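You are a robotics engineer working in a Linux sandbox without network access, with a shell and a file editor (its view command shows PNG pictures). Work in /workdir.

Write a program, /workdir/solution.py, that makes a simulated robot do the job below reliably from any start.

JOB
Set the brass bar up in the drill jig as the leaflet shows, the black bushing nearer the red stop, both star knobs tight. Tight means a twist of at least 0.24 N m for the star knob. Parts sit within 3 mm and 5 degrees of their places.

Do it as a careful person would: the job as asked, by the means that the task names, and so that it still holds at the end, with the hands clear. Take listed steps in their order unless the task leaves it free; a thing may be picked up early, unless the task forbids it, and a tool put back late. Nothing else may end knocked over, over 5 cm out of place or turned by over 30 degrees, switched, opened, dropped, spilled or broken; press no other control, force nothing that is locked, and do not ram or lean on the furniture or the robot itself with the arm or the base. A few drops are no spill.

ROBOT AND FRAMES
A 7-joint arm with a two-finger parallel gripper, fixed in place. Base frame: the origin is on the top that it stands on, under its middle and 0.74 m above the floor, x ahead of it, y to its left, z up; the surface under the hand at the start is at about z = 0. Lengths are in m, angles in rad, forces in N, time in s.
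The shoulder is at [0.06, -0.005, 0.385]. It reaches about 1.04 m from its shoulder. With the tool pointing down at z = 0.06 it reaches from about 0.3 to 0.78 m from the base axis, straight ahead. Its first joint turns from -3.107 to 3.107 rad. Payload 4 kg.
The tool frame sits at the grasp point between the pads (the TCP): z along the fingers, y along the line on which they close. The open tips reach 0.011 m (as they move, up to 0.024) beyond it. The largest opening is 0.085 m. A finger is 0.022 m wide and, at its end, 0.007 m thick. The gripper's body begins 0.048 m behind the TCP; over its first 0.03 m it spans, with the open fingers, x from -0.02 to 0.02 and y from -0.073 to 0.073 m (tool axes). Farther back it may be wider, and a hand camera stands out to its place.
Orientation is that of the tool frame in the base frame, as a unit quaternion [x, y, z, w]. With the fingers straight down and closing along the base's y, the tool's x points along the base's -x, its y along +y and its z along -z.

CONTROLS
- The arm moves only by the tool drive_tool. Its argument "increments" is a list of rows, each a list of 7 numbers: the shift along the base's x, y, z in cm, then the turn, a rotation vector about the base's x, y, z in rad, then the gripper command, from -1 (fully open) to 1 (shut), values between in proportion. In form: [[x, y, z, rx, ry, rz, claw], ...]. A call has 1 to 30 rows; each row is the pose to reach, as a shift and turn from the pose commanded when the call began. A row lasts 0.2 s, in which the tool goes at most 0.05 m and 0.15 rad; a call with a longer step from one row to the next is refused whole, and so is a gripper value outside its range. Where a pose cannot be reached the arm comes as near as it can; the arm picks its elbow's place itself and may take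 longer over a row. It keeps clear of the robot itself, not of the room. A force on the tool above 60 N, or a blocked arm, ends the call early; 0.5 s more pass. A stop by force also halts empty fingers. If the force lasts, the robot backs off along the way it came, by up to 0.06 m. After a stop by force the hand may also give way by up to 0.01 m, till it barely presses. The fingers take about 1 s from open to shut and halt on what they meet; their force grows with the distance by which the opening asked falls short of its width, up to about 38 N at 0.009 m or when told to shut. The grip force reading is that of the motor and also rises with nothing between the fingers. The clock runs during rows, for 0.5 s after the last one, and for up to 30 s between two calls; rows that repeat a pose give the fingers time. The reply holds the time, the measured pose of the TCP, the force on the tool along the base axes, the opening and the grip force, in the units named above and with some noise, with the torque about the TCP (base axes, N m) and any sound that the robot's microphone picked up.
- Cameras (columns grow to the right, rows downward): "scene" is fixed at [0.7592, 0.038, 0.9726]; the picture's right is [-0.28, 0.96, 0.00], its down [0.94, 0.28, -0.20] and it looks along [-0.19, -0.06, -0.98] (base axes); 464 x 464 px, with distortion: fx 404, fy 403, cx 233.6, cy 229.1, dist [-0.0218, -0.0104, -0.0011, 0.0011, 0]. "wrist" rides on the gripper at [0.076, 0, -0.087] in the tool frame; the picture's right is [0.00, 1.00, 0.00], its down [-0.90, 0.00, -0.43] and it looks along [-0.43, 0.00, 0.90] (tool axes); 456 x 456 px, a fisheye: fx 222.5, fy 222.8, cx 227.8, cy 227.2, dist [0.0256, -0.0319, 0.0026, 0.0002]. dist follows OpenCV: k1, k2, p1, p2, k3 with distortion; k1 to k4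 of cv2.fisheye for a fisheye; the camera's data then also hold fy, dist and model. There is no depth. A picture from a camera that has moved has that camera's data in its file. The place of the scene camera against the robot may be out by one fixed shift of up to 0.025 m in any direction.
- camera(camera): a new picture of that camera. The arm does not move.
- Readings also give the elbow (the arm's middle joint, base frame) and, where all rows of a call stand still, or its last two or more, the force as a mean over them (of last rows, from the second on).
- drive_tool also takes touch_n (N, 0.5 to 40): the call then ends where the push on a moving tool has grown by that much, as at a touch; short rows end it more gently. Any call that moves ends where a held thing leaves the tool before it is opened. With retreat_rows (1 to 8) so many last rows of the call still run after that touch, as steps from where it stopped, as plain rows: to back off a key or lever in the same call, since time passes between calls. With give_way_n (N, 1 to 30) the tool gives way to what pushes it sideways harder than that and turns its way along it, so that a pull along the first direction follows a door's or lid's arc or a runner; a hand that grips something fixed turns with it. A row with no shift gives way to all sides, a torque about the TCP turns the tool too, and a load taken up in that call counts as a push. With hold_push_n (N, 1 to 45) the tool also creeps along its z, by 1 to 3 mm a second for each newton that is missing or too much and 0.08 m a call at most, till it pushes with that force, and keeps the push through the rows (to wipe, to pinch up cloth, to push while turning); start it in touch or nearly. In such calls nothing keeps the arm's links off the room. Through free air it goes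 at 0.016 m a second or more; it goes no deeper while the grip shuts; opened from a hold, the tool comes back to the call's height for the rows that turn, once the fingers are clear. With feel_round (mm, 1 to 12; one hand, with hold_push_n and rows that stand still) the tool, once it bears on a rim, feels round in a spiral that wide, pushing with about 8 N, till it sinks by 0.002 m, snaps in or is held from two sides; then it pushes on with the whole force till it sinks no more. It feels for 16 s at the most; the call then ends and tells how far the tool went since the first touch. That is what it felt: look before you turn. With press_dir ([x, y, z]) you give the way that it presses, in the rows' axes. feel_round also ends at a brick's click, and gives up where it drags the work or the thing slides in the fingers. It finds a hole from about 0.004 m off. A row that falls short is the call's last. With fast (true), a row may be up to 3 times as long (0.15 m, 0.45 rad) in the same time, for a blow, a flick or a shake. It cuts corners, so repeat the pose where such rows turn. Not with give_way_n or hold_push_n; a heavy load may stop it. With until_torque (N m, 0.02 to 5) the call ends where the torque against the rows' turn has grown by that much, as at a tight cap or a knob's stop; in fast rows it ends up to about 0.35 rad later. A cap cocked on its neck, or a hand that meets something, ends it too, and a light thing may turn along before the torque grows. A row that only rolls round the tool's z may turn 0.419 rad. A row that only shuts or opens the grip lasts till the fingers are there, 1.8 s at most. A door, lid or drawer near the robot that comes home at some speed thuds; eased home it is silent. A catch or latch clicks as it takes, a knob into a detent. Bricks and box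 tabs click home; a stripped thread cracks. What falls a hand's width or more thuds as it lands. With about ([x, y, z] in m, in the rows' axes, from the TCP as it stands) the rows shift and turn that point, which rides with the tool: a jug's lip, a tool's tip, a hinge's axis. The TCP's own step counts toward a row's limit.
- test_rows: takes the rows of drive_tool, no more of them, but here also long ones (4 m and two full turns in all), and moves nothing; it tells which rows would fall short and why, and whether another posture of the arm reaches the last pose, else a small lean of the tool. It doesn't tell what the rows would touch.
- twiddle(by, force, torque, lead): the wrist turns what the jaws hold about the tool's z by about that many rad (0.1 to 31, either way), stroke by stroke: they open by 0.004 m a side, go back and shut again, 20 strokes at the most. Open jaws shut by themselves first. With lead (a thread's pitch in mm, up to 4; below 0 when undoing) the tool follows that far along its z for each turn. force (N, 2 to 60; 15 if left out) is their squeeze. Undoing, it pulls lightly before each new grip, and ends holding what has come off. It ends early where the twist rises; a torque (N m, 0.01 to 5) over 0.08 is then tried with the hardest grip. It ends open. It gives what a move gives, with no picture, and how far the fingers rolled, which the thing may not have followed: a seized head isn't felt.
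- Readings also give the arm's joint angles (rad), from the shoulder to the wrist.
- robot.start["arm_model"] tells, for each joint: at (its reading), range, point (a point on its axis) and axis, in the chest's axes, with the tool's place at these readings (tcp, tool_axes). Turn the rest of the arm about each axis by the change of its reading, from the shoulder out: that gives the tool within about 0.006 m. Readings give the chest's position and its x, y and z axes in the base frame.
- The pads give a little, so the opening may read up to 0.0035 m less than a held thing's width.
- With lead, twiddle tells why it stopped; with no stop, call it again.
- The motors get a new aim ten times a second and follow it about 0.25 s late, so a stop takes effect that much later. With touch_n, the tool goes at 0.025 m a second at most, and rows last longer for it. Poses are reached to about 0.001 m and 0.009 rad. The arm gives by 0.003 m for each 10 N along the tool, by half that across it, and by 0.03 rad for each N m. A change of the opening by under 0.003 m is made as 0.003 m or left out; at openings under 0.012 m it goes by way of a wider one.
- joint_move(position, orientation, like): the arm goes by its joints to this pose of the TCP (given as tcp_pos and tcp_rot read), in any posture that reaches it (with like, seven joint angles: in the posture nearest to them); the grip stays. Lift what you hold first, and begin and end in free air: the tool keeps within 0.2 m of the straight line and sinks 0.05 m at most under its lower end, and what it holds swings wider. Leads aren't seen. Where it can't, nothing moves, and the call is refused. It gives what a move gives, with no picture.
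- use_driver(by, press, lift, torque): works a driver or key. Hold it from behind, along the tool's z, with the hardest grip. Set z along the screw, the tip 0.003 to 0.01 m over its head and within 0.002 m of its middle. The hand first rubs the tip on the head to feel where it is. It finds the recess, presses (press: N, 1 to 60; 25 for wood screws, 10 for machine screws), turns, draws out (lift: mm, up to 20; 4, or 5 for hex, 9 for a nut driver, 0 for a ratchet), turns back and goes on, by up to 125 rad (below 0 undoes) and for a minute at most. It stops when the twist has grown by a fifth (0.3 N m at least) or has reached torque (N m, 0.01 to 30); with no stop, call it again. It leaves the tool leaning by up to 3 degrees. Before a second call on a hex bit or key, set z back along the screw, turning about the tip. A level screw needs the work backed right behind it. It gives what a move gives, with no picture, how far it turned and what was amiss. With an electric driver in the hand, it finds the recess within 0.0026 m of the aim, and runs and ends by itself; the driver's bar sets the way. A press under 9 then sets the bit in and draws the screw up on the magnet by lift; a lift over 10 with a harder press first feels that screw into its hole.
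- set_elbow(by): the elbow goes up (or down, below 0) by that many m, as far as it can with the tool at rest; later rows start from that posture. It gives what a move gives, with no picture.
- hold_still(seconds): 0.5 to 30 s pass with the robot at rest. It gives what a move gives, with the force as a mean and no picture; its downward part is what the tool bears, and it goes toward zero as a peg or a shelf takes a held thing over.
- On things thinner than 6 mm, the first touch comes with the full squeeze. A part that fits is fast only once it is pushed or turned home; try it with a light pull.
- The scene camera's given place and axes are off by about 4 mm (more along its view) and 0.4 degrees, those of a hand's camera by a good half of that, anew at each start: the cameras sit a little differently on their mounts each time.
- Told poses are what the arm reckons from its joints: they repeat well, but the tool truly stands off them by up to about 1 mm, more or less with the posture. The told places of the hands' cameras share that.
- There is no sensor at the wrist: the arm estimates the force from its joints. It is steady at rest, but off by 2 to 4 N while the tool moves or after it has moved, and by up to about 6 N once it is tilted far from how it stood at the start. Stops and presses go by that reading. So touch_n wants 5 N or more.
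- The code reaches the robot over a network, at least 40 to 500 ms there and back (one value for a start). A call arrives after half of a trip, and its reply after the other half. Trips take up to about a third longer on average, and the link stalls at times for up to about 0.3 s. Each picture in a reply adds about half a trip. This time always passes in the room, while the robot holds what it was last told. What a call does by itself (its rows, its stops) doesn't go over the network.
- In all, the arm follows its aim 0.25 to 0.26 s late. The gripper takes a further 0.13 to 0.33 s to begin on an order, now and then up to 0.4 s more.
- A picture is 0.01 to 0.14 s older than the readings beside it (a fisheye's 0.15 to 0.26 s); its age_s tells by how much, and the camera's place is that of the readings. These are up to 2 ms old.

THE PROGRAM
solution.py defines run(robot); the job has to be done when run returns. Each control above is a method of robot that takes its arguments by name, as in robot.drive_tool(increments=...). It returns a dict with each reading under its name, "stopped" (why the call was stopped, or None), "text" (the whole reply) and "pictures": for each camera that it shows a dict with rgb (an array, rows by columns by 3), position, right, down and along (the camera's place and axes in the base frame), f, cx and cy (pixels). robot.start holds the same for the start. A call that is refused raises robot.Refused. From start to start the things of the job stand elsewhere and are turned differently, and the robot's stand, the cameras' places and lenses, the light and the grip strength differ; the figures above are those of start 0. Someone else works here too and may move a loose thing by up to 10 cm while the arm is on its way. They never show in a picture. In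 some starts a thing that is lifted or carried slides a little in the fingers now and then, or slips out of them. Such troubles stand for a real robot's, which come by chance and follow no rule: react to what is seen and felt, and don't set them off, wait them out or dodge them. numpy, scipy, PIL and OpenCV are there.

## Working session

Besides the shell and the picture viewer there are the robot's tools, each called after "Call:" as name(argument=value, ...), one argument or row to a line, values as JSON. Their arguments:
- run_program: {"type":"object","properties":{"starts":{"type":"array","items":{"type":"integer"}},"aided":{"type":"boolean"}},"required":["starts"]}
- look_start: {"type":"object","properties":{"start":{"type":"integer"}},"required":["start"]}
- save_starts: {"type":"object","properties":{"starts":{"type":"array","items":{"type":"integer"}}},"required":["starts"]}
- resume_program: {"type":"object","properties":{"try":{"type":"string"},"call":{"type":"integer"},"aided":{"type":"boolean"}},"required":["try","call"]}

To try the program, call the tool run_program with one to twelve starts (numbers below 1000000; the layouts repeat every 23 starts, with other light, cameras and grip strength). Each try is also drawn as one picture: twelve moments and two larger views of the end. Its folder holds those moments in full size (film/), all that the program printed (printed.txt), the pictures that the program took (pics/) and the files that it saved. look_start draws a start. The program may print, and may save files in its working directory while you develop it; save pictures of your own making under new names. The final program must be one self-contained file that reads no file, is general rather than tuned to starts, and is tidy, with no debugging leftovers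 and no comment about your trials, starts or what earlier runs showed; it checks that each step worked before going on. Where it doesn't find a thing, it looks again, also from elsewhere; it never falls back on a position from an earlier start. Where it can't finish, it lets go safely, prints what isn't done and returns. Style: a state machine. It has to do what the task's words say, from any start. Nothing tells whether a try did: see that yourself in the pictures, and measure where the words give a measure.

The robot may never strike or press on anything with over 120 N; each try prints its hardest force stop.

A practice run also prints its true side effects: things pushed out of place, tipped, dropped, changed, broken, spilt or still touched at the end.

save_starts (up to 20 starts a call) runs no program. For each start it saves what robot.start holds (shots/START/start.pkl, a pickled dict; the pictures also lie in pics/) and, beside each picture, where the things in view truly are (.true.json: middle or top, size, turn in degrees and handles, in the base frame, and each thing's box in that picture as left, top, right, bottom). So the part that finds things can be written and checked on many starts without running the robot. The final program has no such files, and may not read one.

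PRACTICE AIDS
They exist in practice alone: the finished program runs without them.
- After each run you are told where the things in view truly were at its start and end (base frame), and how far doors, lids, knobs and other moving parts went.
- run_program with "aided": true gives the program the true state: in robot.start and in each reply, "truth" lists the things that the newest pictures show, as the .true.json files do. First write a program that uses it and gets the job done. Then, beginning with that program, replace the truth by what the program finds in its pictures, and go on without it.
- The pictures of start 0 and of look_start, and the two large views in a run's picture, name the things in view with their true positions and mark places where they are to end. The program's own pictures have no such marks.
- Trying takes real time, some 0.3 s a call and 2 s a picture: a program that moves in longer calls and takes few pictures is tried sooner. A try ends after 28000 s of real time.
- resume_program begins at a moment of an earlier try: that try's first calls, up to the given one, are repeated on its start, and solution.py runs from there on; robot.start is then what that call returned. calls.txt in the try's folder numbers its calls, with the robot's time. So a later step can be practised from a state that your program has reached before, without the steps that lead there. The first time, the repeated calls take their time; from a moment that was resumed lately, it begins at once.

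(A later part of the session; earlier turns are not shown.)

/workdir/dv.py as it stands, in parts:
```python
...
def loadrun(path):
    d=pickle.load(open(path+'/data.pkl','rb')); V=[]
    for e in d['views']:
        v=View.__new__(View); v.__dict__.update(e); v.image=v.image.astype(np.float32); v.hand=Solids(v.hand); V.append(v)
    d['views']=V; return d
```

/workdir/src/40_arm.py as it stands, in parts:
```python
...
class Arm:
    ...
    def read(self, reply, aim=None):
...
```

Call:
run_program(
  starts=[0,3],
  aided=true,
)

```text
start 0: the program ran to its end; ended at 921 s after 347 calls; force stops 0; side effects: none; picture: runs/010_start0/film.png
truly, at the start (base frame, m): vee block middle [0.323, -0.179, 0.02], turned 122.0 degrees; vee block middle [0.296, -0.045, 0.021], turned -23.0 degrees; stop pin middle [0.661, 0.294, 0.034], turned 45.0 degrees; brass bar middle [0.402, 0.206, 0.01], turned -159.0 degrees; bushing plate middle [0.575, 0.041, 0.011], turned 61.0 degrees; black drill bushing middle [0.759, 0.028, 0.011], turned 159.0 degrees; gold drill bushing middle [0.72, 0.296, 0.011], turned -47.0 degrees; star knob middle [0.637, 0.135, 0.019], turned -94.0 degrees; star knob middle [0.609, 0.201, 0.019], turned -179.0 degrees; jig base middle [0.441, -0.044, 0.045], turned 45.0 degrees; jig kit board middle [0.502, 0.078, 0.011], turned 45.0 degrees
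truly, at the end (base frame, m): vee block middle [0.473, -0.013, 0.041], turned 44.0 degrees; vee block middle [0.408, -0.076, 0.041], turned 44.0 degrees; stop pin middle [0.488, 0.003, 0.04], turned -30.0 degrees; brass bar middle [0.441, -0.044, 0.054], turned -136.0 degrees; bushing plate middle [0.44, -0.044, 0.07], turned 45.0 degrees; black drill bushing middle [0.43, -0.054, 0.076], turned -180.0 degrees; gold drill bushing middle [0.451, -0.033, 0.076], turned -45.0 degrees; star knob middle [0.414, -0.017, 0.088], turned -155.0 degrees; star knob middle [0.467, -0.071, 0.088], turned 146.0 degrees; jig base middle [0.441, -0.044, 0.045], turned 45.0 degrees; jig kit board middle [0.502, 0.078, 0.011], turned 45.0 degrees; drill jig leaflet middle [0.286, 0.293, 0.133], turned 45.0 degrees
347|921 seated [ -0.1  -0.1  -0.   -0.    0.  -98.5] 0.22

start 3: the program ran to its end; ended at 985 s after 339 calls; force stops 0; side effects: none; picture: runs/010_start3/film.png
truly, at the start (base frame, m): vee block middle [0.409, 0.118, 0.021], turned 5.0 degrees; vee block middle [0.307, 0.123, 0.021], turned -111.0 degrees; stop pin middle [0.26, 0.675, 0.034], turned 90.0 degrees; brass bar middle [0.225, 0.47, 0.016], turned -51.0 degrees; bushing plate middle [0.439, 0.477, 0.01], turned 142.0 degrees; black drill bushing middle [0.323, 0.613, 0.017], turned 6.0 degrees; gold drill bushing middle [0.519, 0.624, 0.011], turned -126.0 degrees; star knob middle [0.337, 0.536, 0.019], turned 102.0 degrees; star knob middle [0.467, 0.594, 0.013], turned -27.0 degrees; jig base middle [0.343, 0.28, 0.045], turned 90.0 degrees; jig kit board middle [0.3, 0.41, 0.011], turned 90.0 degrees
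truly, at the end (base frame, m): vee block middle [0.342, 0.307, 0.041], turned 90.0 degrees; vee block middle [0.343, 0.235, 0.041], turned -90.0 degrees; stop pin middle [0.343, 0.347, 0.04], turned 48.0 degrees; brass bar middle [0.342, 0.282, 0.054], turned -90.0 degrees; bushing plate middle [0.343, 0.28, 0.07], turned 90.0 degrees; black drill bushing middle [0.343, 0.265, 0.076], turned -15.0 degrees; gold drill bushing middle [0.343, 0.295, 0.076], turned 105.0 degrees; star knob middle [0.381, 0.28, 0.088], turned -58.0 degrees; jig base middle [0.343, 0.28, 0.045], turned 90.0 degrees; jig kit board middle [0.3, 0.41, 0.011], turned 90.0 degrees; drill jig leaflet middle [0.039, 0.478, 0.133], turned 86.0 degrees
truly, parts that move: mower starter handle slides from 0 (shut) to 450 (open) mm: -0 at the start, -0 to -0 on the way, -0 at the end
339|985 seated [  0.2   0.2   0.3   0.   -0.  -24.4] 0.16
```

```bash
cd /workdir; grep -v -E "free fit|\{'name|inspect|at grasp|lift" runs/010_start0/log.txt | cut -c1-420
```

```text
20|26 calibration [-0.3 -0.  -0.3] [-0.1 -0.2 -0.1] [440.9 -44.9  -1.1] [-0.3  0.3 45. ]
20|26 == vee block by the red stop
30|42 plan 0.33 direct True open 0.062 grip [ 3.3  0.  31.6] [  -0. -170.   -0.]
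36|56 hover [-1.5  1.5  0.   0.   0.   1.7] 0.34
40|62 closed 0.0441 37.3 [-1.7 -0.6 -0.3] [ 1.2 -0.3 -0.3  2.1 -5.4  9.3]
44|66 held [-0.3 -0.1 -0.2  0.2  0.5 -0.4] 0.29 free [-0.4 -0.2 -0.8  0.6 15.5  4.5] 0.44 0.0441
50|76 held [-0.4 -0.1 -0.3 -0.1  1.   0.6] 0.41 free [ -0.8  -0.1  -0.5   0.6 -13.9   5.3] 0.53 0.0441
50|76 jig [-1.3  0.3  0.9  2.  -0.5 -0.7] 0.45 step [-0.3  0.1  0.3  3.1 -1.9  3.4] tool [-0.9  0.1  0.5]
52|80 down [ 0.1 -0.4  7.  -3.1  1.9 -3.4] [-1.  -0.7 -1.5] stopped in row 7: the force on the tool changed by as much as was aske
55|85 feel [-1.6 -1.1 -1.3  1.9  2.   4.4] [-1.7 -0.6  6.1] stopped in row 3: it sank and bears again, or is held from two sides; 
59|90 seated [-2.7 -0.9 -0.6 -0.2  0.2 -3.8] 0.52
59|90 == vee block by the pin
67|104 plan 0.33 direct True open 0.062 grip [ 0.   0.  31.9] [  0. 180.   0.]
71|110 hover [ 0.2  0.   0.  -0.   0.   2. ] 0.27
75|116 closed 0.0441 37.1 [-0.7 -1.1 -0.5] [ 1.   0.5 -0.3  0.5 -1.6  0.9]
79|120 held [-0.1 -1.2  0.   0.4  0.3 -0.9] 0.27 free [ -1.4  -1.4   1.6   6.7 -10.2  -3.8] 0.45 0.0441
85|132 held [ 0.1 -1.2  0.1  0.  -0.8 -0. ] 0.23 free [ -1.3  -1.4   1.3   4.3 -25.   -2.9] 0.36 0.0441
85|132 jig [-1.7  0.3  0.9  0.4 -0.  -0.9] 0.69 step [-0.8  0.3  0.8  1.8 -2.2  4.7] tool [-1.  -0.   0.5]
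87|136 down [ 0.4  0.7  8.4 -1.8  2.2 -4.7] [ 1.  -0.1 -1.7] stopped in row 6: the force on the tool changed by as much as was aske
90|155 feel [  1.7   0.6   0.3   7.9  -0.4 -30.6] [-0.6 -0.4  6.2] None
94|160 seated [ -0.4   0.6   0.    0.1   0.  -28.9] 0.53
94|160 == stop pin
104|175 plan 0.24 direct True open 0.027999999999999997 grip [ 0.   0.  65.7] [  0. 180.   0.]
110|186 hover [-0.1 -0.1  0.   0.   0.   0. ] 0.25
114|192 closed 0.0101 38.1 [ 0.1  0.2 -0.1] [ 1.  -0.2 -0.4  0.4 -1.4  1.6]
118|196 held [-0.1 -0.7 -0.1  0.2  1.  -0. ] 0.31 free [-0.9 -0.8 -0.1  2.3 -6.8  0. ] 0.39 0.0101
123|204 held [-0.1 -0.5 -0.1 -0.8  1.1 -0. ] 0.25 free [-0.6 -0.7 -0.4  1.2 -5.5  0. ] 0.29 0.0101
123|204 jig [-0.7  1.   0.4  1.1 -1.2  1.3] 0.51 step [-0.   0.4  0.3  5.2 -5.8  0. ] tool [-0.9  0.2  0.3]
125|209 down [ 0.4 -0.3 -0.6 -1.1 -0.2 -2.6] [-2.7  0.3  4.3] None
131|216 seated [ 0.2  0.7  0.8  0.  -0.2  0. ] 0.3
131|216 == brass bar
138|229 plan 0.93 direct True open 0.038 grip [59.1  0.  11.6] [  0. -80.   0.]
142|242 hover [-0.1  0.5 -0.   0.  -0.1 -0.9] 0.34
146|248 closed 0.0195 38.0 [ 0.1 -0.6 -0.4] [ 0.9 -0.2 -0.2  0.9 -3.5  0.2]
150|252 held [-0.  -0.7  0.1  0.2  2.   1.4] 0.41 free [-0.4 -0.7  0.4  0.3  9.9  1.9] 0.52 0.0195
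155|260 held [-0.  -0.8  0.1  0.   2.   0. ] 0.4 free [-0.4 -0.9  0.3 -0.1  9.4 -0.7] 0.48 0.0195
155|260 jig [-1.2  0.6  0.9  0.6 -0.2  0.2] 0.5 step [-0.5  0.6  0.5  2.6 -2.6  1.4] tool [-0.8  0.1  0.6]
157|267 down [-0.4 -0.3  0.4 -1.  -1.3 -2. ] [-0.6 -0.7 -2. ] stopped in row 22: the force on the tool changed by as much as was ask
163|273 seated [-1.3  1.7  0.  -0.1  0.  -9.2] 0.43
163|273 == bushing plate
171|284 plan 0.29 direct True open 0.076 grip [ 0.   0.  20.9] [ 127.3 -127.3   -0. ]
177|296 hover [ 1.  -0.9 -0.   0.1  0.2 -2.6] 0.61
181|302 closed 0.0581 37.5 [-0.6 -0.2  0.2] [ 0.  -0.1  0.1  1.7 -2.5 -1.8]
185|306 held [-0.1 -0.8  0.2  0.8  2.8 -0.1] 0.56 free [-0.3 -0.8  0.7  3.7  0.6 -0.6] 0.63 0.0581
190|312 held [-0.1 -0.8  0.3  0.6  2.2  0.1] 0.56 free [-0.3 -0.8  0.8  3.6 -0.2 -0.4] 0.65 0.0581
190|312 jig [-0.7 -0.8  0.4  1.   0.2 -0.4] 0.49 step [-0.1 -0.4  0.3  0.3 -4.5  4. ] tool [-0.6 -0.3  0.3]
192|318 down [ 0.2  0.2  0.2 -0.3  4.5 -4. ] [-0.5 -0.2  1. ] stopped in row 19: the force on the tool changed by as much as was ask
198|324 seated [-0.8 -1.  -0.2 -0.  -0.1 -2.7] 0.61
198|324 == black bushing
205|338 plan 0.28 direct True open 0.038 grip [ 0.   0.  35.6] [  0. 180.   0.]
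209|343 hover [-0.3  0.4  0.  -0.   0.   0. ] 0.51
213|349 closed 0.0195 38.0 [-0.   0.2 -0.1] [ 0.7  0.3 -0.2  4.1 -0.7  2.1]
217|353 held [-0.  -0.9 -0.  -0.3 -0.1  0. ] 0.33 free [ -0.8  -1.1   0.4  -1.6 -33.5  -0. ] 0.42 0.0195
222|363 held [-0.  -1.   0.  -0.5 -0.   0. ] 0.3 free [ -0.8  -1.1   0.8  -1.2 -11.3  -0. ] 0.34 0.0195
222|363 jig [-0.8 -0.6  0.6  0.2  1.1 -0.6] 0.45 step [-0.5  0.   0.4  2.3  2.4 -0. ] tool [-0.4 -0.1  0.3]
224|367 down [ 0.1  0.1 -0.2 -2.3 -2.4  0. ] [-0.2  0.1  0.6] stopped in row 13: the force on the tool changed by as much as was ask
230|374 seated [-0.9 -0.8  0.2 -0.1 -0.2  0. ] 0.5
230|374 == gold bushing
237|389 plan 0.42 direct True open 0.038 grip [ 0.   0.  36.6] [  0. 180.   0.]
241|395 hover [-0.6  0.4 -0.   0.   0.  -0. ] 0.32
245|401 closed 0.0199 37.4 [-0.1  0.4 -0.6] [ 0.8  0.4 -0.3  3.4 -1.4  1.1]
249|406 held [-0.2 -0.3 -0.1 -0.1  0.4 -0. ] 0.26 free [ -0.6  -0.7  -0.8  -0.4 -27.3  -0. ] 0.48 0.0199
253|414 held [-0.1 -0.1 -0.1 -0.1  0.6 -0. ] 0.28 free [-0.1 -0.5 -1.   3.4  6.  -0. ] 0.37 0.0199
253|414 jig [-1.8  0.3  0.7  0.9 -0.3 -2.3] 0.44 step [-0.4  0.7  0.4  2.4 -2.5  0. ] tool [-1.  -0.3  0.5]
255|418 down [ 0.1 -0.  -0.7 -0.6  3.3 -0. ] [-1.2 -0.2  4.8] None
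261|425 seated [-2.3  0.4 -0.3 -0.   0.2 -0. ] 0.49
261|425 == first star knob
268|434 plan 0.06 direct True open 0.049 grip [ 0.   0.  34.4] [ 127.3 -127.3   -0. ]
272|440 hover [-0.2  0.3  0.  -0.   0.   5.4] 0.34
276|446 closed 0.0324 37.6 [-0.5 -0.4  0.5] [ 0.9  0.4 -0.2  3.4 -2.5  1.4]
280|450 held [ 0.1 -0.4  0.   0.1 -0.6 -0.1] 0.31 free [ 1.1 -0.6 -1.2  1.1 -3.9 -1.1] 0.41 0.0324
284|457 held [ 0.1 -0.7  0.  -0.2 -0.4 -0.4] 0.36 free [ -0.   -0.7  -0.3   0.7 -20.2  -3.4] 0.4 0.0324
284|457 jig [-1.1  0.8  0.3  1.3 -0.6 -1.3] 0.4 step [ 0.4  0.4 -0.1  1.  -3.  -0.6] tool [-0.8  0.1  0.3]
286|460 down [-0.2 -0.2  6.8  1.   3.3  2.6] [ 0.  -0.3 -0.6] stopped in row 7: the force on the tool changed by as much as was aske
289|528 twiddle [   0.8   -0.     4.6    7.5   -6.1 2088.9] 0.048 [-0.13, -0.11, -0.25] 0, 1.0]]
fingers rolled: 16.755
strokes: 6 {'time': 527.6, 'wrist_force': [-0.6, 0.6, -0.6], 'mean force': [-0.68, 0.54, -0.58], 'ft_torque': [-0.13, -0.11, -0.25], 'gripper_width': 0.048, 'grip_force': 0.0, 'fingers rolled': 16.755, 'strokes': 6}
292|590 twiddle [   1.6   -0.1    3.2    7.7   11.  2082.5] 0.048 [-0.08, 0.0, -0.01] 0, 1.0]]
fingers rolled: 12.566
strokes: 5 {'time': 590.4, 'wrist_force': [-0.5, 0.3, -1.3], 'mean force': [-0.47, 0.35, -1.27], 'ft_torque': [-0.08, 0.0, -0.01], 'gripper_width': 0.048, 'grip_force': 0.0, 'fingers rolled': 12.566, 'strokes': 5}
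295|647 twiddle [    1.5     0.5     2.3    -4.6     2.8 -2499.9] 0.0476 [0.08, 0.08, -0.09] 0, 1.0]]
fingers rolled: 8.744
strokes: 5
stopped: the twist at the wrist rose to the torque asked for {'time': 646.9, 'wrist_force': [-0.1, -0.4, -0.5], 'mean force': [0.0, -0.27, -0.51], 'ft_torque': [0.08, 0.08, -0.09], 'gripper_width': 0.0476, 'grip_force': 0.1, 'fingers rolled': 8.744, 'strokes': 5}
298|661 twiddle [    1.7     0.5     2.5    -5.1     0.1 -2687.1] 0.048 [-0.21, 0.04, -0.08] 0, 1.0]]
fingers rolled: 0.122
strokes: 2
stopped: the twist at the wrist rose to the torque asked for {'time': 661.0, 'wrist_force': [-0.2, 0.6, -0.1], 'mean force': [-0.12, 0.7, -0.05], 'ft_torque': [-0.21, 0.04, -0.08], 'gripper_width': 0.048, 'grip_force': 0.0, 'fingers rolled': 0.122, 'strokes': 2}
304|667 seated [  0.4   0.2  -0.5  -0.    0.  -80.5] 0.19
304|667 == second star knob
311|677 plan 0.03 direct True open 0.049 grip [ 0.   0.  34.4] [ 127.3 -127.3   -0. ]
315|682 hover [-0.1 -0.1 -0.   0.   0.   0.7] 0.32
319|688 closed 0.0324 38.3 [-0.2  1.2 -0.7] [ 0.1  0.1  0.   1.6 -1.1  2.5]
323|692 held [ 0.1 -0.3  0.  -0.2 -0.3 -0. ] 0.33 free [ 1.2 -0.3 -1.  -0.3  5.5  0.2] 0.38 0.0324
327|698 held [ 0.1 -0.4  0.  -0.1 -0.6 -0.1] 0.34 free [ 1.2 -0.3 -1.1  0.2  0.2 -1.6] 0.42 0.0324
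327|698 jig [-0.3 -0.5  0.6 -0.3  0.6 -0.3] 0.6 step [ 0.  -0.7  0.7  2.6  3.5  0.6] tool [-0.1 -0.1  0.3]
329|702 down [ 0.2 -0.   6.6 -0.7 -3.2 -0.6] [-1.4 -0.3  0.4] stopped in row 9: the force on the tool changed by as much as was aske
332|766 twiddle [   -0.5     0.1     4.6    -1.6    -8.6 -1049.4] 0.048 [0.0, 0.03, -0.09] 0, 1.0]]
fingers rolled: 13.614
strokes: 5 {'time': 766.2, 'wrist_force': [-0.2, -1.5, 0.2], 'mean force': [-0.39, -1.51, 0.13], 'ft_torque': [0.0, 0.03, -0.09], 'gripper_width': 0.048, 'grip_force': 0.2, 'fingers rolled': 13.614, 'strokes': 5}
335|829 twiddle [   -0.4    -0.1     3.7    15.6   -10.5 -1044.9] 0.048 [-0.08, -0.06, -0.11] 0, 1.0]]
fingers rolled: 12.566
strokes: 5 {'time': 829.0, 'wrist_force': [-0.3, -0.6, 0.8], 'mean force': [-0.33, -0.72, 0.78], 'ft_torque': [-0.08, -0.06, -0.11], 'gripper_width': 0.048, 'grip_force': 0.1, 'fingers rolled': 12.566, 'strokes': 5}
338|901 twiddle [ -0.7  -0.3   2.5   9.9 -11.7 629.8] 0.048 [-0.11, -0.01, -0.05] 0, 1.0]]
fingers rolled: 11.886
strokes: 6
stopped: the twist at the wrist rose to the torque asked for {'time': 901.0, 'wrist_force': [-0.6, -0.2, 0.2], 'mean force': [-0.42, -0.25, 0.25], 'ft_torque': [-0.11, -0.01, -0.05], 'gripper_width': 0.048, 'grip_force': 0.0, 'fingers rolled': 11.886, 'strokes': 6}
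341|915 twiddle [ -0.3   0.1   2.7   9.5 -10.3 486.4] 0.048 [-0.07, -0.19, 0.0] 0, 1.0]]
fingers rolled: 0.017
strokes: 2
stopped: the twist at the wrist rose to the torque asked for {'time': 915.0, 'wrist_force': [-1.1, -0.5, -1.0], 'mean force': [-1.03, -0.46, -0.99], 'ft_torque': [-0.07, -0.19, 0.0], 'gripper_width': 0.048, 'grip_force': 0.0, 'fingers rolled': 0.017, 'strokes': 2}
347|921 seated [ -0.1  -0.1  -0.   -0.    0.  -98.5] 0.22
```

View /workdir/runs/010_start0/film.png

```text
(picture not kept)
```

```bash
cd /workdir; grep -v -E "free fit|\{'name|inspect|at grasp|lift|^fingers|^strokes|^stopped|closed|plan" runs/010_start3/log.txt | cut -c1-170; python - <<'EOF'
from dv import *
d=loadrun('runs/010_start3')
ks=set()
for i,(n,k,r) in enumerate(d['calls'],1):
    new=set(r)-ks; ks|=new
    if new: print(i,n,{a:str(r[a])[:60] for a in new if a!='text'})
    if 'sound' in r or 'heard' in r['text']: print(i,n,r.get('sound'))
EOF
```

```text
20|34 calibration [ 0.1 -0.3  0.7] [-0.2 -0.1 -0.1] [342.7 279.6   0.8] [-0.1  0.1 89.9]
20|34 == vee block by the red stop
33|60 hover [-0.5  0.6 -0.   0.   0.   5.6] 0.46
41|72 held [-0.2  0.3 -0.2  0.1 -0.  -0.8] 0.41 free [  0.2   0.6  -1.5  -1.  -17.   -1.9] 0.52 0.044
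47|81 held [-0.1  0.4 -0.1  0.5  0.5 -0.1] 0.29 free [ 0.8  0.6 -1.4  0.1  3.   1.3] 0.36 0.044
47|81 jig [-0.1  0.   0.5 -0.5 -1.1  1.3] 0.55 step [ 0.5 -0.3  0.6 -2.3 -0.7 -0.8] tool [-0.4  0.2  0.4]
49|86 down [-0.2 -0.1 -1.2  2.3  0.7  0.8] [0.4 2.1 2.9] None
55|94 seated [-0.1 -0.7 -0.4  0.2 -0.1  2.7] 0.4
55|94 == vee block by the pin
68|119 hover [ 0.1  0.2  0.  -0.   0.  -0. ] 0.32
76|131 held [-0.1  0.2 -0.1 -0.2 -0.1  0.5] 0.34 free [ 0.1  0.3 -0.5 -1.1 -3.4  3.6] 0.36 0.044
82|141 held [ 0.1  0.4  0.   0.3 -0.3 -0.1] 0.08 free [ -0.4   0.6   0.2   1.5 -20.3  -1.4] 0.08 0.0
82|141 jig [ 0.2 -0.2  0.4 -0.5 -0.   0.2] 0.61 step [ -0.2   0.5 -23.7   0.2  -1.3  -0.4] tool [-0.1 -0.4  0.2]
84|145 down [-1.   0.1  6.8 -1.6 -0.1  0.4] [2.  0.7 0.9] stopped in row 6: the force on the tool changed by as much as was aske
87|151 feel [ 0.6 -1.5 -9.   4.  -0.1  0.4] [-0.   0.4  8.2] stopped in row 3: it sank and bears again, or is held from two sides; 
91|157 seated [  0.1   0.9   0.1  -0.    0.  -59.3] 0.02
91|157 == stop pin
103|181 hover [ 0.6  1.   0.  -0.  -0.   0. ] 0.28
111|193 held [ 0.1  0.4  0.   0.6 -0.4 -0. ] 0.22 free [ 0.   0.3  1.9  9.5  1.9 -0.1] 0.41 0.01
116|203 held [-0.   0.5 -0.   0.5  0.4 -0. ] 0.21 free [ 0.9  0.5  0.7  9.  -4.1 -0. ] 0.35 0.01
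116|203 jig [ 0.3 -0.  -0.   0.7 -0.  -0.5] 0.43 step [ 0.2 -0.5 -0.2  0.2 -0.3  0. ] tool [-0.   0.2 -0.1]
118|208 down [ 0.7 -0.1 -1.  -0.2  0.3 -0. ] [ 0.9 -1.3  5.5] None
124|216 seated [ 0.7 -0.3 -0.2  0.  -0.   0. ] 0.24
124|216 == brass bar
135|239 hover [-0.4 -0.4 -0.   0.1  0.1  2.1] 0.5
143|250 held [-0.  -0.2  0.   0.2  0.5 -1. ] 0.47 free [ 0.  -0.2 -0.1  0.3 31.2 -1.6] 0.51 0.0196
148|258 held [-0.  -0.2  0.  -0.5  0.2  3. ] 0.43 free [ 0.1 -0.1  0.2 -1.  20.1  5.9] 0.44 0.0196
148|258 jig [ 0.4 -0.1  0.6 -0.   0.3 -0.4] 0.35 step [ 1.2  0.2  0.4  1.  -0.  -0. ] tool [ 0.2 -0.3  0.1]
150|264 down [ 0.1  0.1  8.7 -1.   0.   0. ] [-0.5  0.6 -2.1] stopped in row 16: the force on the tool changed by as much as was ask
153|284 feel [-0.9  2.9 -1.6  3.3 -4.1 -1.7] [0.3 0.8 5.1] None
157|290 seated [-0.4  1.9  0.8 -0.1  0.   4.3] 0.36
157|290 == bushing plate
169|311 hover [ 0.1  0.  -0.  -0.1  0.1  2.7] 0.62
177|323 held [-0.2  0.5  0.  -0.4  0.4  0.1] 0.57 free [-0.3  0.6  0.2 -2.6 -1.3 -0.2] 0.58 0.058
181|330 held [-0.2  0.6  0.  -0.1  1.4  0.9] 0.56 free [-0.2  0.6  0.1 -0.4  1.6  1.4] 0.57 0.058
181|330 jig [-0.1  0.1  0.1  0.5 -0.8 -0.1] 0.58 step [ 1.   0.   0.3 -1.1 -3.8  0.7] tool [-0.8 -0.1  0.1]
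183|336 down [-0.3  0.3  0.1  3.1  1.8  1.3] [1.5 0.2 1.2] stopped in row 19: the force on the tool changed by as much as was ask
189|344 seated [ 0.1  0.7 -0.1 -0.   0.5  0.7] 0.59
189|344 == black bushing
201|364 hover [-0.2  0.1 -0.  -0.   0.   0. ] 0.41
209|376 held [ 0.   0.4  0.1  0.2 -0.3  0. ] 0.26 free [ -0.9   0.5   1.1   1.2 -17.3   0. ] 0.38 0.02
213|384 held [ 0.   0.6  0.   0.3 -0.2  0. ] 0.23 free [ -0.9   0.6   0.8   2.  -24.1   0. ] 0.27 0.02
213|384 jig [-0.2 -0.1  0.2  1.2 -1.5 -0.1] 0.57 step [ 0.8 -0.1  0.2 -1.8 -3.9 -0. ] tool [-0.9 -0.1  0.2]
215|389 down [ 0.   0.1 -0.4  3.8  3.6  0. ] [1.9 0.5 4.5] None
221|396 seated [-0.1  0.2 -1.1  0.  -0.1  0. ] 0.28
221|396 == gold bushing
233|417 hover [-0.3  0.5 -0.  -0.  -0.  -0. ] 0.34
241|428 held [-0.   0.3  0.   0.1  0.1  0. ] 0.35 free [-1.   0.4  2.   0.6 11.7  0.1] 0.42 0.0196
245|440 held [-0.1  0.1 -0.   0.1  0.3  0. ] 0.26 free [-1.4  0.   2.   0.1 10.1  0. ] 0.38 0.0196
245|440 jig [0.1 0.1 0.9 0.2 0.1 0.1] 0.39 step [ 0.5 -0.4  0.3 -1.6  0.5 -0. ] tool [-0.6  0.4  0.1]
247|445 down [ 0.   0.6 -1.7 -1.3 -0.5  0. ] [ 0.7 -0.3  2.2] None
253|452 seated [ 0.3  1.3 -2.  -0.  -0.   0. ] 0.45
253|452 == first star knob
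264|470 hover [ 0.1  0.  -0.  -0.  -0.   1.2] 0.31
272|482 held [ 0.1  0.2  0.1 -0.  -0.4  0. ] 0.22 free [ 1.4  0.9 -1.1  1.8 -2.2 -1.1] 0.31 0.0324
276|489 held [ 0.1  0.4  0.1  0.3 -0.2 -0.2] 0.22 free [ 1.7  0.8 -1.3  0.9  8.6 -0.9] 0.29 0.0324
276|489 jig [ 0.3 -0.1  0.1  0.5  0.6 -1.5] 0.39 step [ 0.4 -0.5 -0.1  0.4  1.1 -1.9] tool [-0.2  0.2  0.1]
278|493 down [ 0.2 -0.1  6.1  1.3 -0.1  0.2] [1.  0.  1.7] stopped in row 7: the force on the tool changed by as much as was aske
281|558 twiddle [   0.5   -0.1    4.    12.7    1.3 -875.5] 0.048 [-0.07, 0.05, 0.1] 0, 1.0]]
284|622 twiddle [   0.7   -0.     2.2    4.8   -5.6 -881.5] 0.048 [-0.17, 0.16, 0.1] 0, 1.0]]
287|695 twiddle [ -0.1  -0.4   0.3  -4.8 -11.3 481.5] 0.0484 [-0.25, -0.12, 0.03] 0, 1.0]]
290|710 twiddle [ -0.1  -0.2   0.3  -3.5  -5.8 424.8] 0.0472 [-0.17, 0.15, 0.06] 0, 1.0]]
296|716 seated [  0.1   0.2  -0.4  -0.   -0.  -51. ] 0.14
296|716 == second star knob
307|738 hover [ 0.3  0.1 -0.   0.  -0.   1. ] 0.25
315|750 held [-0.   0.2 -0.   0.1  0.1 -0.1] 0.26 free [ 1.3  0.6 -1.7  1.  -1.4 -1.1] 0.33 0.0324
319|759 held [-0.   0.2 -0.  -0.1  0.2 -0. ] 0.27 free [ 0.7  0.4 -1.  -0.2  1.   0.2] 0.27 0.0324
319|759 jig [-0.2 -0.2 -0.1  0.6 -1.1 -0.8] 0.57 step [ 0.5 -0.7 -0.2  1.4 -1.2 -4.7] tool [-0.9  0.5  0.4]
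321|763 down [ 0.2  0.1  6.6 -3.1  2.2  4.7] [0.9 0.  0.2] stopped in row 9: the force on the tool changed by as much as was aske
324|830 twiddle [    0.8     0.1     4.1     4.9    10.2 -1919.1] 0.048 [-0.06, -0.12, 0.04] 0, 1.0]]
327|893 twiddle [   -0.      0.5     2.     -1.3    -5.2 -1921.1] 0.048 [0.0, 0.26, 0.1] 0, 1.0]]
330|963 twiddle [ -0.1   0.3   0.7  -9.8  -1.3 321.9] 0.0484 [0.16, 0.18, 0.06] 0, 1.0]]
333|978 twiddle [ -0.5   1.    0.7  -8.   -2.2 253.6] 0.0476 [-0.2, 0.21, 0.11] 0, 1.0]]
339|985 seated [  0.2   0.2   0.3   0.   -0.  -24.4] 0.16
1 joint_move {'joint angles': '[1.213, 0.487, -0.063, 1.67, 0.038, 0.99, 2.089]', 'chest axes': '[[1.0, 0.0, 0.0], [0.0, 1.0, 0.0], [0.0, 0.0, 1.0]]', 'truth': "[{'name': 'vee block', 'centre': [0.409, 0.118, 0.021], 'siz", 'time': '3.9', 'gripper_width': '0.0852', 'grip_force': '0.1', 'wrist_force': '[1.6, 1.7, 0.2]', 'tcp_rot': '[-0.118, 0.993, -0.003, 0.0]', 'tcp_pos': '[0.201, 0.4341, 0.2741]', 'elbow': '[0.134, 0.1821, 0.757]', 'stopped': 'None', 'ft_torque': '[-0.24, 0.25, 0.03]', 'chest position': '[-0.0001, 0.0001, 0.3848]'}
2 hold_still {'mean force': '[1.58, 1.76, 0.25]'}
3 camera {'taken': ''}
21 drive_tool {"joints allow a turn about the tool's z of": '[4.363, -4.712]'}
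80 drive_tool {'stopped in row 1': 'the held thing left the tool; the commanded pose is now the '}
84 drive_tool {'stopped in row 6': 'the force on the tool changed by as much as was asked; the c'}
87 drive_tool {'stopped in row 3': 'it sank and bears again, or is held from two sides; the comm', 'the tool went since the first touch': '[0.0004, -0.0023, -0.0161]'}
150 drive_tool {'stopped in row 16': 'the force on the tool changed by as much as was asked; the c'}
183 drive_tool {'stopped in row 19': 'the force on the tool changed by as much as was asked; the c'}
278 drive_tool {'stopped in row 7': 'the force on the tool changed by as much as was asked; the c'}
281 twiddle {'strokes': '5', 'fingers rolled': '13.439'}
321 drive_tool {'stopped in row 9': 'the force on the tool changed by as much as was asked; the c'}
```

```bash
cd /workdir; sed -n '284,296p' runs/010_start0/calls.txt; cat > solution.py <<'EOF'
import numpy as np
K="joints allow a turn about the tool's z of"
def run(robot):
    out=[]
    def show(tag,r):
        k=[t for t in r.get('truth',[]) if t['name']=='star knob' and t['centre'][2]>0.07]
        j=[t for t in r.get('truth',[]) if t['name']=='jig base']
        extra=[l for l in r['text'].split('\n') if not any(l.startswith(p) for p in('time','tcp','wrist','ft_','grip','joint','elbow','chest','mean'))]
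        out.append('%s t=%s z=%s q7=%s tq=%s F=%s w=%s knob=%s jig=%s %s'%(tag,r['time'],r['tcp_pos'][2],r['joint angles'][6],r['ft_torque'],r['wrist_force'],r['gripper_width'],k and (k[0]['yaw'],k[0]['centre'][2]),j and j[0]['yaw'],extra))
        return r
    def roll(a,claw,n=None,**o):
        n=n or int(abs(a)/0.35)+1
        return robot.drive_tool(increments=[[0,0,0,0,0,-a*(i+1)/n,claw] for i in range(n)],**o)
    def grip(c): return robot.drive_tool(increments=[[0,0,0,0,0,0,c]]*2)
    robot.camera(camera='wrist')
    r=show('start',grip(-0.13)); tight=False
    for stroke in range(6):
        r=show('back',roll(r[K][1]+0.5,-0.13)); r=show('shut',grip(1)); robot.camera(camera='wrist')
        while r[K][0]>0.8:
            r=show('roll',roll(0.08 if tight else 0.4,1,2))
            if abs(r['ft_torque'][2])>0.3: tight=True
            if len(out)>90: break
        r=show('open',grip(-0.13))
        if len(out)>90: break
    open('log.txt','w').write('\n'.join(out))
EOF
```

```text
284 456.9 s camera
285 458.1 s drive_tool
286 460.1 s drive_tool
287 461.2 s hold_still
288 461.4 s camera
289 527.6 s twiddle
290 528.7 s hold_still
291 528.8 s camera
292 590.4 s twiddle
293 591.5 s hold_still
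294 591.6 s camera
295 646.9 s twiddle
296 648.0 s hold_still
```

Call:
resume_program(
  try="runs/010_start0",
  call=292,
  aided=true,
)

```text
start 0: the program ran to its end; ended at 703 s after 96 calls; force stops 0; side effects: none; picture: runs/011_start0/film.png
truly, at the start (base frame, m): vee block middle [0.323, -0.179, 0.02], turned 122.0 degrees; vee block middle [0.296, -0.045, 0.021], turned -23.0 degrees; stop pin middle [0.661, 0.294, 0.034], turned 45.0 degrees; brass bar middle [0.402, 0.206, 0.01], turned -159.0 degrees; bushing plate middle [0.575, 0.041, 0.011], turned 61.0 degrees; black drill bushing middle [0.759, 0.028, 0.011], turned 159.0 degrees; gold drill bushing middle [0.72, 0.296, 0.011], turned -47.0 degrees; star knob middle [0.637, 0.135, 0.019], turned -94.0 degrees; star knob middle [0.609, 0.201, 0.019], turned -179.0 degrees; jig base middle [0.441, -0.044, 0.045], turned 45.0 degrees; jig kit board middle [0.502, 0.078, 0.011], turned 45.0 degrees
truly, at the end (base frame, m): vee block middle [0.473, -0.013, 0.041], turned 44.0 degrees; vee block middle [0.408, -0.076, 0.041], turned 44.0 degrees; stop pin middle [0.488, 0.002, 0.04], turned -30.0 degrees; brass bar middle [0.441, -0.044, 0.054], turned -136.0 degrees; bushing plate middle [0.44, -0.044, 0.07], turned 45.0 degrees; black drill bushing middle [0.43, -0.054, 0.076], turned 180.0 degrees; gold drill bushing middle [0.451, -0.033, 0.076], turned -45.0 degrees; star knob middle [0.414, -0.017, 0.088], turned 180.0 degrees; star knob middle [0.61, 0.201, 0.019], turned -179.0 degrees; jig base middle [0.44, -0.044, 0.045], turned 44.0 degrees; jig kit board middle [0.502, 0.078, 0.011], turned 45.0 degrees; drill jig leaflet middle [0.286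, 0.293, 0.133], turned 45.0 degrees
```

```bash
cd /workdir; sed -E 's/ F=\[[^]]*\]//; s/ t=[0-9.]+//' runs/011_start0/log.txt | awk 'NR<48 || NR%3==0 || /\[.s/' | cut -c1-200
```

```text
start z=0.111 q7=-2.808 tq=[-0.07, 0.0, -0.02] w=0.048 knob=(-15.0, 0.089) jig=45.0 []
back z=0.1108 q7=0.799 tq=[-0.09, -0.03, -0.13] w=0.048 knob=(-15.0, 0.089) jig=45.0 []
shut z=0.1107 q7=0.799 tq=[-0.07, 0.04, -0.15] w=0.0324 knob=(-15.0, 0.089) jig=45.0 []
roll z=0.1105 q7=0.456 tq=[-0.05, 0.23, -0.21] w=0.0324 knob=(-38.0, 0.089) jig=45.0 []
roll z=0.1105 q7=0.129 tq=[-0.16, 0.02, -0.16] w=0.0324 knob=(-61.0, 0.089) jig=45.0 []
roll z=0.1104 q7=-0.202 tq=[-0.23, -0.01, -0.08] w=0.0324 knob=(-84.0, 0.089) jig=45.0 []
roll z=0.1102 q7=-0.492 tq=[0.03, -0.03, -0.06] w=0.0324 knob=(-107.0, 0.089) jig=45.0 []
roll z=0.1101 q7=-0.759 tq=[-0.33, 0.01, 0.04] w=0.0324 knob=(-130.0, 0.089) jig=45.0 []
roll z=0.11 q7=-1.049 tq=[-0.08, 0.31, -0.05] w=0.0324 knob=(-153.0, 0.089) jig=45.0 []
roll z=0.11 q7=-1.288 tq=[-0.09, 0.48, 0.01] w=0.0324 knob=(-175.0, 0.089) jig=45.0 []
roll z=0.1099 q7=-1.517 tq=[-0.01, 0.34, -0.07] w=0.0324 knob=(162.0, 0.089) jig=45.0 []
roll z=0.11 q7=-1.744 tq=[0.23, 0.01, -0.05] w=0.0324 knob=(139.0, 0.089) jig=45.0 []
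roll z=0.1099 q7=-2.021 tq=[0.15, 0.1, -0.09] w=0.0324 knob=(116.0, 0.088) jig=45.0 []
roll z=0.1099 q7=-2.244 tq=[0.13, 0.06, -0.04] w=0.0324 knob=(93.0, 0.088) jig=45.0 []
roll z=0.1099 q7=-2.473 tq=[0.22, 0.02, -0.17] w=0.0324 knob=(70.0, 0.088) jig=45.0 []
roll z=0.1098 q7=-2.716 tq=[-0.06, 0.27, -0.07] w=0.0324 knob=(47.0, 0.088) jig=45.0 []
roll z=0.1098 q7=-2.843 tq=[0.28, -0.16, -0.19] w=0.0324 knob=(24.0, 0.088) jig=45.0 []
open z=0.111 q7=-2.861 tq=[0.02, 0.09, -0.16] w=0.048 knob=(24.0, 0.088) jig=45.0 []
back z=0.1116 q7=0.892 tq=[-0.04, 0.1, -0.06] w=0.048 knob=(24.0, 0.088) jig=45.0 []
shut z=0.1111 q7=0.89 tq=[-0.02, 0.13, -0.04] w=0.0324 knob=(24.0, 0.088) jig=45.0 []
roll z=0.1111 q7=0.52 tq=[-0.23, -0.01, -0.19] w=0.0324 knob=(1.0, 0.088) jig=45.0 []
roll z=0.111 q7=0.15 tq=[-0.16, 0.03, -0.01] w=0.0324 knob=(-22.0, 0.088) jig=45.0 []
roll z=0.1109 q7=-0.215 tq=[-0.14, -0.06, -0.11] w=0.0324 knob=(-45.0, 0.088) jig=45.0 []
roll z=0.1108 q7=-0.555 tq=[0.05, 0.08, -0.09] w=0.0324 knob=(-68.0, 0.088) jig=45.0 []
roll z=0.1108 q7=-0.895 tq=[-0.07, 0.09, -0.21] w=0.0324 knob=(-91.0, 0.088) jig=45.0 []
roll z=0.1107 q7=-1.196 tq=[-0.25, 0.19, -0.07] w=0.0324 knob=(-114.0, 0.088) jig=45.0 []
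roll z=0.1106 q7=-1.499 tq=[-0.2, -0.04, 0.16] w=0.0324 knob=(-137.0, 0.088) jig=45.0 []
roll z=0.1106 q7=-1.749 tq=[-0.1, 0.23, 0.26] w=0.0324 knob=(-159.0, 0.088) jig=45.0 []
roll z=0.1105 q7=-2.033 tq=[0.04, 0.16, 0.6] w=0.0316 knob=(-163.0, 0.088) jig=45.0 []
roll z=0.1105 q7=-2.077 tq=[0.06, 0.23, 0.65] w=0.0316 knob=(-166.0, 0.088) jig=45.0 []
roll z=0.1104 q7=-2.124 tq=[-0.02, -0.15, 0.66] w=0.0316 knob=(-169.0, 0.088) jig=45.0 []
roll z=0.1106 q7=-2.169 tq=[-0.08, 0.13, 0.64] w=0.032 knob=(-171.0, 0.088) jig=45.0 []
roll z=0.1105 q7=-2.217 tq=[0.11, 0.17, 0.48] w=0.0324 knob=(-172.0, 0.088) jig=45.0 []
roll z=0.1105 q7=-2.262 tq=[0.16, 0.13, 0.1] w=0.0324 knob=(-172.0, 0.088) jig=45.0 []
roll z=0.1106 q7=-2.304 tq=[0.03, 0.03, 0.23] w=0.032 knob=(-172.0, 0.088) jig=45.0 []
roll z=0.1107 q7=-2.351 tq=[0.0, 0.12, 0.21] w=0.032 knob=(-172.0, 0.088) jig=45.0 []
roll z=0.1108 q7=-2.402 tq=[-0.01, 0.02, 0.27] w=0.0312 knob=(-172.0, 0.088) jig=45.0 []
roll z=0.1108 q7=-2.438 tq=[-0.1, 0.01, 0.65] w=0.0316 knob=(-172.0, 0.088) jig=45.0 []
roll z=0.1109 q7=-2.48 tq=[-0.21, -0.2, 0.56] w=0.032 knob=(-173.0, 0.088) jig=45.0 []
roll z=0.1109 q7=-2.56 tq=[-0.02, -0.21, 0.52] w=0.0324 knob=(-173.0, 0.088) jig=45.0 []
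roll z=0.111 q7=-2.606 tq=[0.1, -0.26, 0.42] w=0.0324 knob=(-173.0, 0.088) jig=45.0 []
roll z=0.1111 q7=-2.646 tq=[-0.05, -0.24, 0.39] w=0.032 knob=(-173.0, 0.088) jig=45.0 []
roll z=0.1113 q7=-2.7 tq=[0.13, 0.05, 0.15] w=0.0316 knob=(-173.0, 0.088) jig=45.0 []
roll z=0.1114 q7=-2.667 tq=[0.01, 0.01, 0.2] w=0.0312 knob=(-173.0, 0.088) jig=45.0 []
roll z=0.1114 q7=-2.705 tq=[-0.38, -0.14, 0.69] w=0.0316 knob=(-174.0, 0.088) jig=45.0 []
roll z=0.1114 q7=-2.649 tq=[-0.41, -0.33, 0.4] w=0.032 knob=(-174.0, 0.088) jig=45.0 []
roll z=0.1114 q7=-2.695 tq=[-0.09, 0.05, 0.37] w=0.0324 knob=(-174.0, 0.088) jig=45.0 []
roll z=0.1114 q7=-2.669 tq=[0.22, -0.02, 0.4] w=0.0324 knob=(-174.0, 0.088) jig=45.0 []
roll z=0.1115 q7=-2.698 tq=[0.3, -0.15, 0.47] w=0.0312 knob=(-175.0, 0.088) jig=45.0 []
roll z=0.111 q7=-2.758 tq=[-0.08, 0.15, 0.46] w=0.0324 knob=(-175.0, 0.088) jig=45.0 []
shut z=0.1111 q7=1.019 tq=[-0.11, -0.16, 0.09] w=0.0324 knob=(-175.0, 0.088) jig=45.0 []
roll z=0.1108 q7=0.792 tq=[-0.26, 0.25, 0.22] w=0.0316 knob=(-176.0, 0.088) jig=45.0 []
roll z=0.1107 q7=0.578 tq=[-0.24, 0.19, 0.64] w=0.032 knob=(-176.0, 0.088) jig=45.0 []
roll z=0.1106 q7=0.34 tq=[-0.09, 0.24, 0.2] w=0.032 knob=(-177.0, 0.088) jig=45.0 []
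roll z=0.1105 q7=0.124 tq=[-0.09, 0.16, 0.79] w=0.032 knob=(-177.0, 0.088) jig=45.0 []
roll z=0.1105 q7=-0.112 tq=[0.01, 0.43, 0.41] w=0.0324 knob=(-178.0, 0.088) jig=45.0 []
roll z=0.1105 q7=-0.325 tq=[-0.15, -0.09, 0.71] w=0.0316 knob=(-178.0, 0.088) jig=45.0 []
roll z=0.1106 q7=-0.562 tq=[-0.15, -0.08, 0.42] w=0.0324 knob=(-178.0, 0.088) jig=45.0 []
roll z=0.1108 q7=-0.782 tq=[-0.04, 0.08, 0.33] w=0.0312 knob=(-179.0, 0.088) jig=45.0 []
roll z=0.111 q7=-1.0 tq=[0.11, 0.12, 0.37] w=0.0324 knob=(-179.0, 0.088) jig=44.0 []
roll z=0.1114 q7=-1.211 tq=[0.16, -0.06, 0.12] w=0.0316 knob=(-180.0, 0.088) jig=44.0 []
roll z=0.1113 q7=-1.419 tq=[0.24, -0.12, 0.42] w=0.032 knob=(180.0, 0.088) jig=44.0 []
```

```bash
cd /workdir; python - <<'EOF'
s=open('solution.py').read()
a=s.index("    r=show('start'")
s=s[:a]+'''    r=grip(-0.13)
    r=roll(r[K][1]+0.5,-0.13); r=grip(1); r=roll(5.0,1); r=grip(-0.13); r=roll(-3.5,-0.13); r=grip(1); robot.camera(camera='wrist'); r=show('x',roll(2.3,1))
    for i in range(30):
        r=show('roll',roll(0.06,1,2))
        if i%3==2:
            r=show('   hold',robot.hold_still(seconds=1)); r=show('   open',grip(-0.13)); r=show('   shut',grip(1))
    open('log.txt','w').write('\\n'.join(out))
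'''
open('solution.py','w').write(s)
EOF
```

```text
(no output)
```

Call:
resume_program(
  try="runs/010_start0",
  call=292,
  aided=true,
)

```text
start 0: the program ran to its end; ended at 689 s after 70 calls; force stops 0; side effects: dj knob0 is still touched; picture: runs/012_start0/film.png
truly, at the start (base frame, m): vee block middle [0.323, -0.179, 0.02], turned 122.0 degrees; vee block middle [0.296, -0.045, 0.021], turned -23.0 degrees; stop pin middle [0.661, 0.294, 0.034], turned 45.0 degrees; brass bar middle [0.402, 0.206, 0.01], turned -159.0 degrees; bushing plate middle [0.575, 0.041, 0.011], turned 61.0 degrees; black drill bushing middle [0.759, 0.028, 0.011], turned 159.0 degrees; gold drill bushing middle [0.72, 0.296, 0.011], turned -47.0 degrees; star knob middle [0.637, 0.135, 0.019], turned -94.0 degrees; star knob middle [0.609, 0.201, 0.019], turned -179.0 degrees; jig base middle [0.441, -0.044, 0.045], turned 45.0 degrees; jig kit board middle [0.502, 0.078, 0.011], turned 45.0 degrees
truly, at the end (base frame, m): vee block middle [0.473, -0.013, 0.041], turned 44.0 degrees; vee block middle [0.408, -0.076, 0.041], turned 44.0 degrees; stop pin middle [0.488, 0.003, 0.04], turned -30.0 degrees; brass bar middle [0.441, -0.044, 0.054], turned -136.0 degrees; bushing plate middle [0.44, -0.044, 0.07], turned 45.0 degrees; black drill bushing middle [0.43, -0.054, 0.076], turned -180.0 degrees; gold drill bushing middle [0.451, -0.033, 0.076], turned -45.0 degrees; star knob middle [0.414, -0.017, 0.088], turned -167.0 degrees; star knob middle [0.61, 0.201, 0.019], turned -179.0 degrees; jig base middle [0.441, -0.044, 0.045], turned 45.0 degrees; jig kit board middle [0.502, 0.078, 0.011], turned 45.0 degrees; drill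 jig leaflet middle [0.286, 0.293, 0.133], turned 45.0 degrees
```

```bash
cd /workdir; sed -E 's/ F=\[[^]]*\]//; s/ t=[0-9.]+//; s/ z=[0-9.]+ q7=[-0-9.]+//; s/tq=\[[^,]*,[^,]*, /tq=/; s/ jig=45.0 \[\]//; s/, 0.088\)//' runs/012_start0/log.txt | tr '\n' ';' | sed 's/shut[^;]*;/&\n/g'
```

```text
x tq=-0.08] w=0.032 knob=(-74.0;roll tq=-0.16] w=0.032 knob=(-77.0;roll tq=-0.14] w=0.032 knob=(-80.0;roll tq=-0.04] w=0.032 knob=(-83.0;   hold tq=-0.04] w=0.032 knob=(-83.0;   open tq=-0.04] w=0.0484 knob=(-84.0;   shut tq=-0.02] w=0.032 knob=(-84.0;
roll tq=-0.05] w=0.032 knob=(-87.0;roll tq=-0.06] w=0.032 knob=(-91.0;roll tq=-0.04] w=0.032 knob=(-94.0;   hold tq=-0.07] w=0.032 knob=(-94.0;   open tq=-0.07] w=0.0484 knob=(-94.0;   shut tq=-0.08] w=0.032 knob=(-94.0;
roll tq=0.03] w=0.032 knob=(-97.0;roll tq=-0.05] w=0.032 knob=(-101.0;roll tq=-0.03] w=0.032 knob=(-104.0;   hold tq=-0.06] w=0.032 knob=(-104.0;   open tq=-0.02] w=0.0484 knob=(-104.0;   shut tq=-0.02] w=0.032 knob=(-104.0;
roll tq=-0.1] w=0.032 knob=(-108.0;roll tq=-0.11] w=0.032 knob=(-111.0;roll tq=-0.06] w=0.032 knob=(-115.0;   hold tq=-0.08] w=0.032 knob=(-115.0;   open tq=-0.08] w=0.0484 knob=(-115.0;   shut tq=-0.08] w=0.032 knob=(-115.0;
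roll tq=-0.06] w=0.032 knob=(-118.0;roll tq=-0.1] w=0.032 knob=(-121.0;roll tq=-0.07] w=0.032 knob=(-125.0;   hold tq=-0.1] w=0.032 knob=(-125.0;   open tq=-0.1] w=0.0484 knob=(-125.0;   shut tq=-0.12] w=0.032 knob=(-125.0;
roll tq=-0.06] w=0.032 knob=(-128.0;roll tq=-0.05] w=0.032 knob=(-132.0;roll tq=0.06] w=0.032 knob=(-135.0;   hold tq=0.01] w=0.032 knob=(-135.0;   open tq=-0.02] w=0.0484 knob=(-135.0;   shut tq=-0.03] w=0.032 knob=(-135.0;
roll tq=0.11] w=0.032 knob=(-138.0;roll tq=0.13] w=0.032 knob=(-141.0;roll tq=0.06] w=0.032 knob=(-145.0;   hold tq=0.19] w=0.032 knob=(-145.0;   open tq=-0.04] w=0.0484 knob=(-145.0;   shut tq=0.02] w=0.032 knob=(-145.0;
roll tq=-0.09] w=0.032 knob=(-148.0;roll tq=0.25] w=0.0316 knob=(-149.0;roll tq=0.27] w=0.0316 knob=(-151.0;   hold tq=0.15] w=0.0316 knob=(-151.0;   open tq=-0.11] w=0.048 knob=(-151.0;   shut tq=-0.08] w=0.0316 knob=(-151.0;
roll tq=0.22] w=0.0312 knob=(-154.0;roll tq=0.43] w=0.0312 knob=(-156.0;roll tq=0.44] w=0.0312 knob=(-159.0;   hold tq=-0.02] w=0.0312 knob=(-159.0;   open tq=-0.05] w=0.048 knob=(-159.0;   shut tq=-0.13] w=0.0312 knob=(-159.0;
roll tq=0.57] w=0.0312 knob=(-161.0;roll tq=0.46] w=0.0316 knob=(-164.0;roll tq=0.52] w=0.0316 knob=(-167.0;   hold tq=0.41] w=0.0316 knob=(-167.0;   open tq=-0.15] w=0.048 knob=(-167.0;   shut tq=-0.03] w=0.0316 knob=(-167.0
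```

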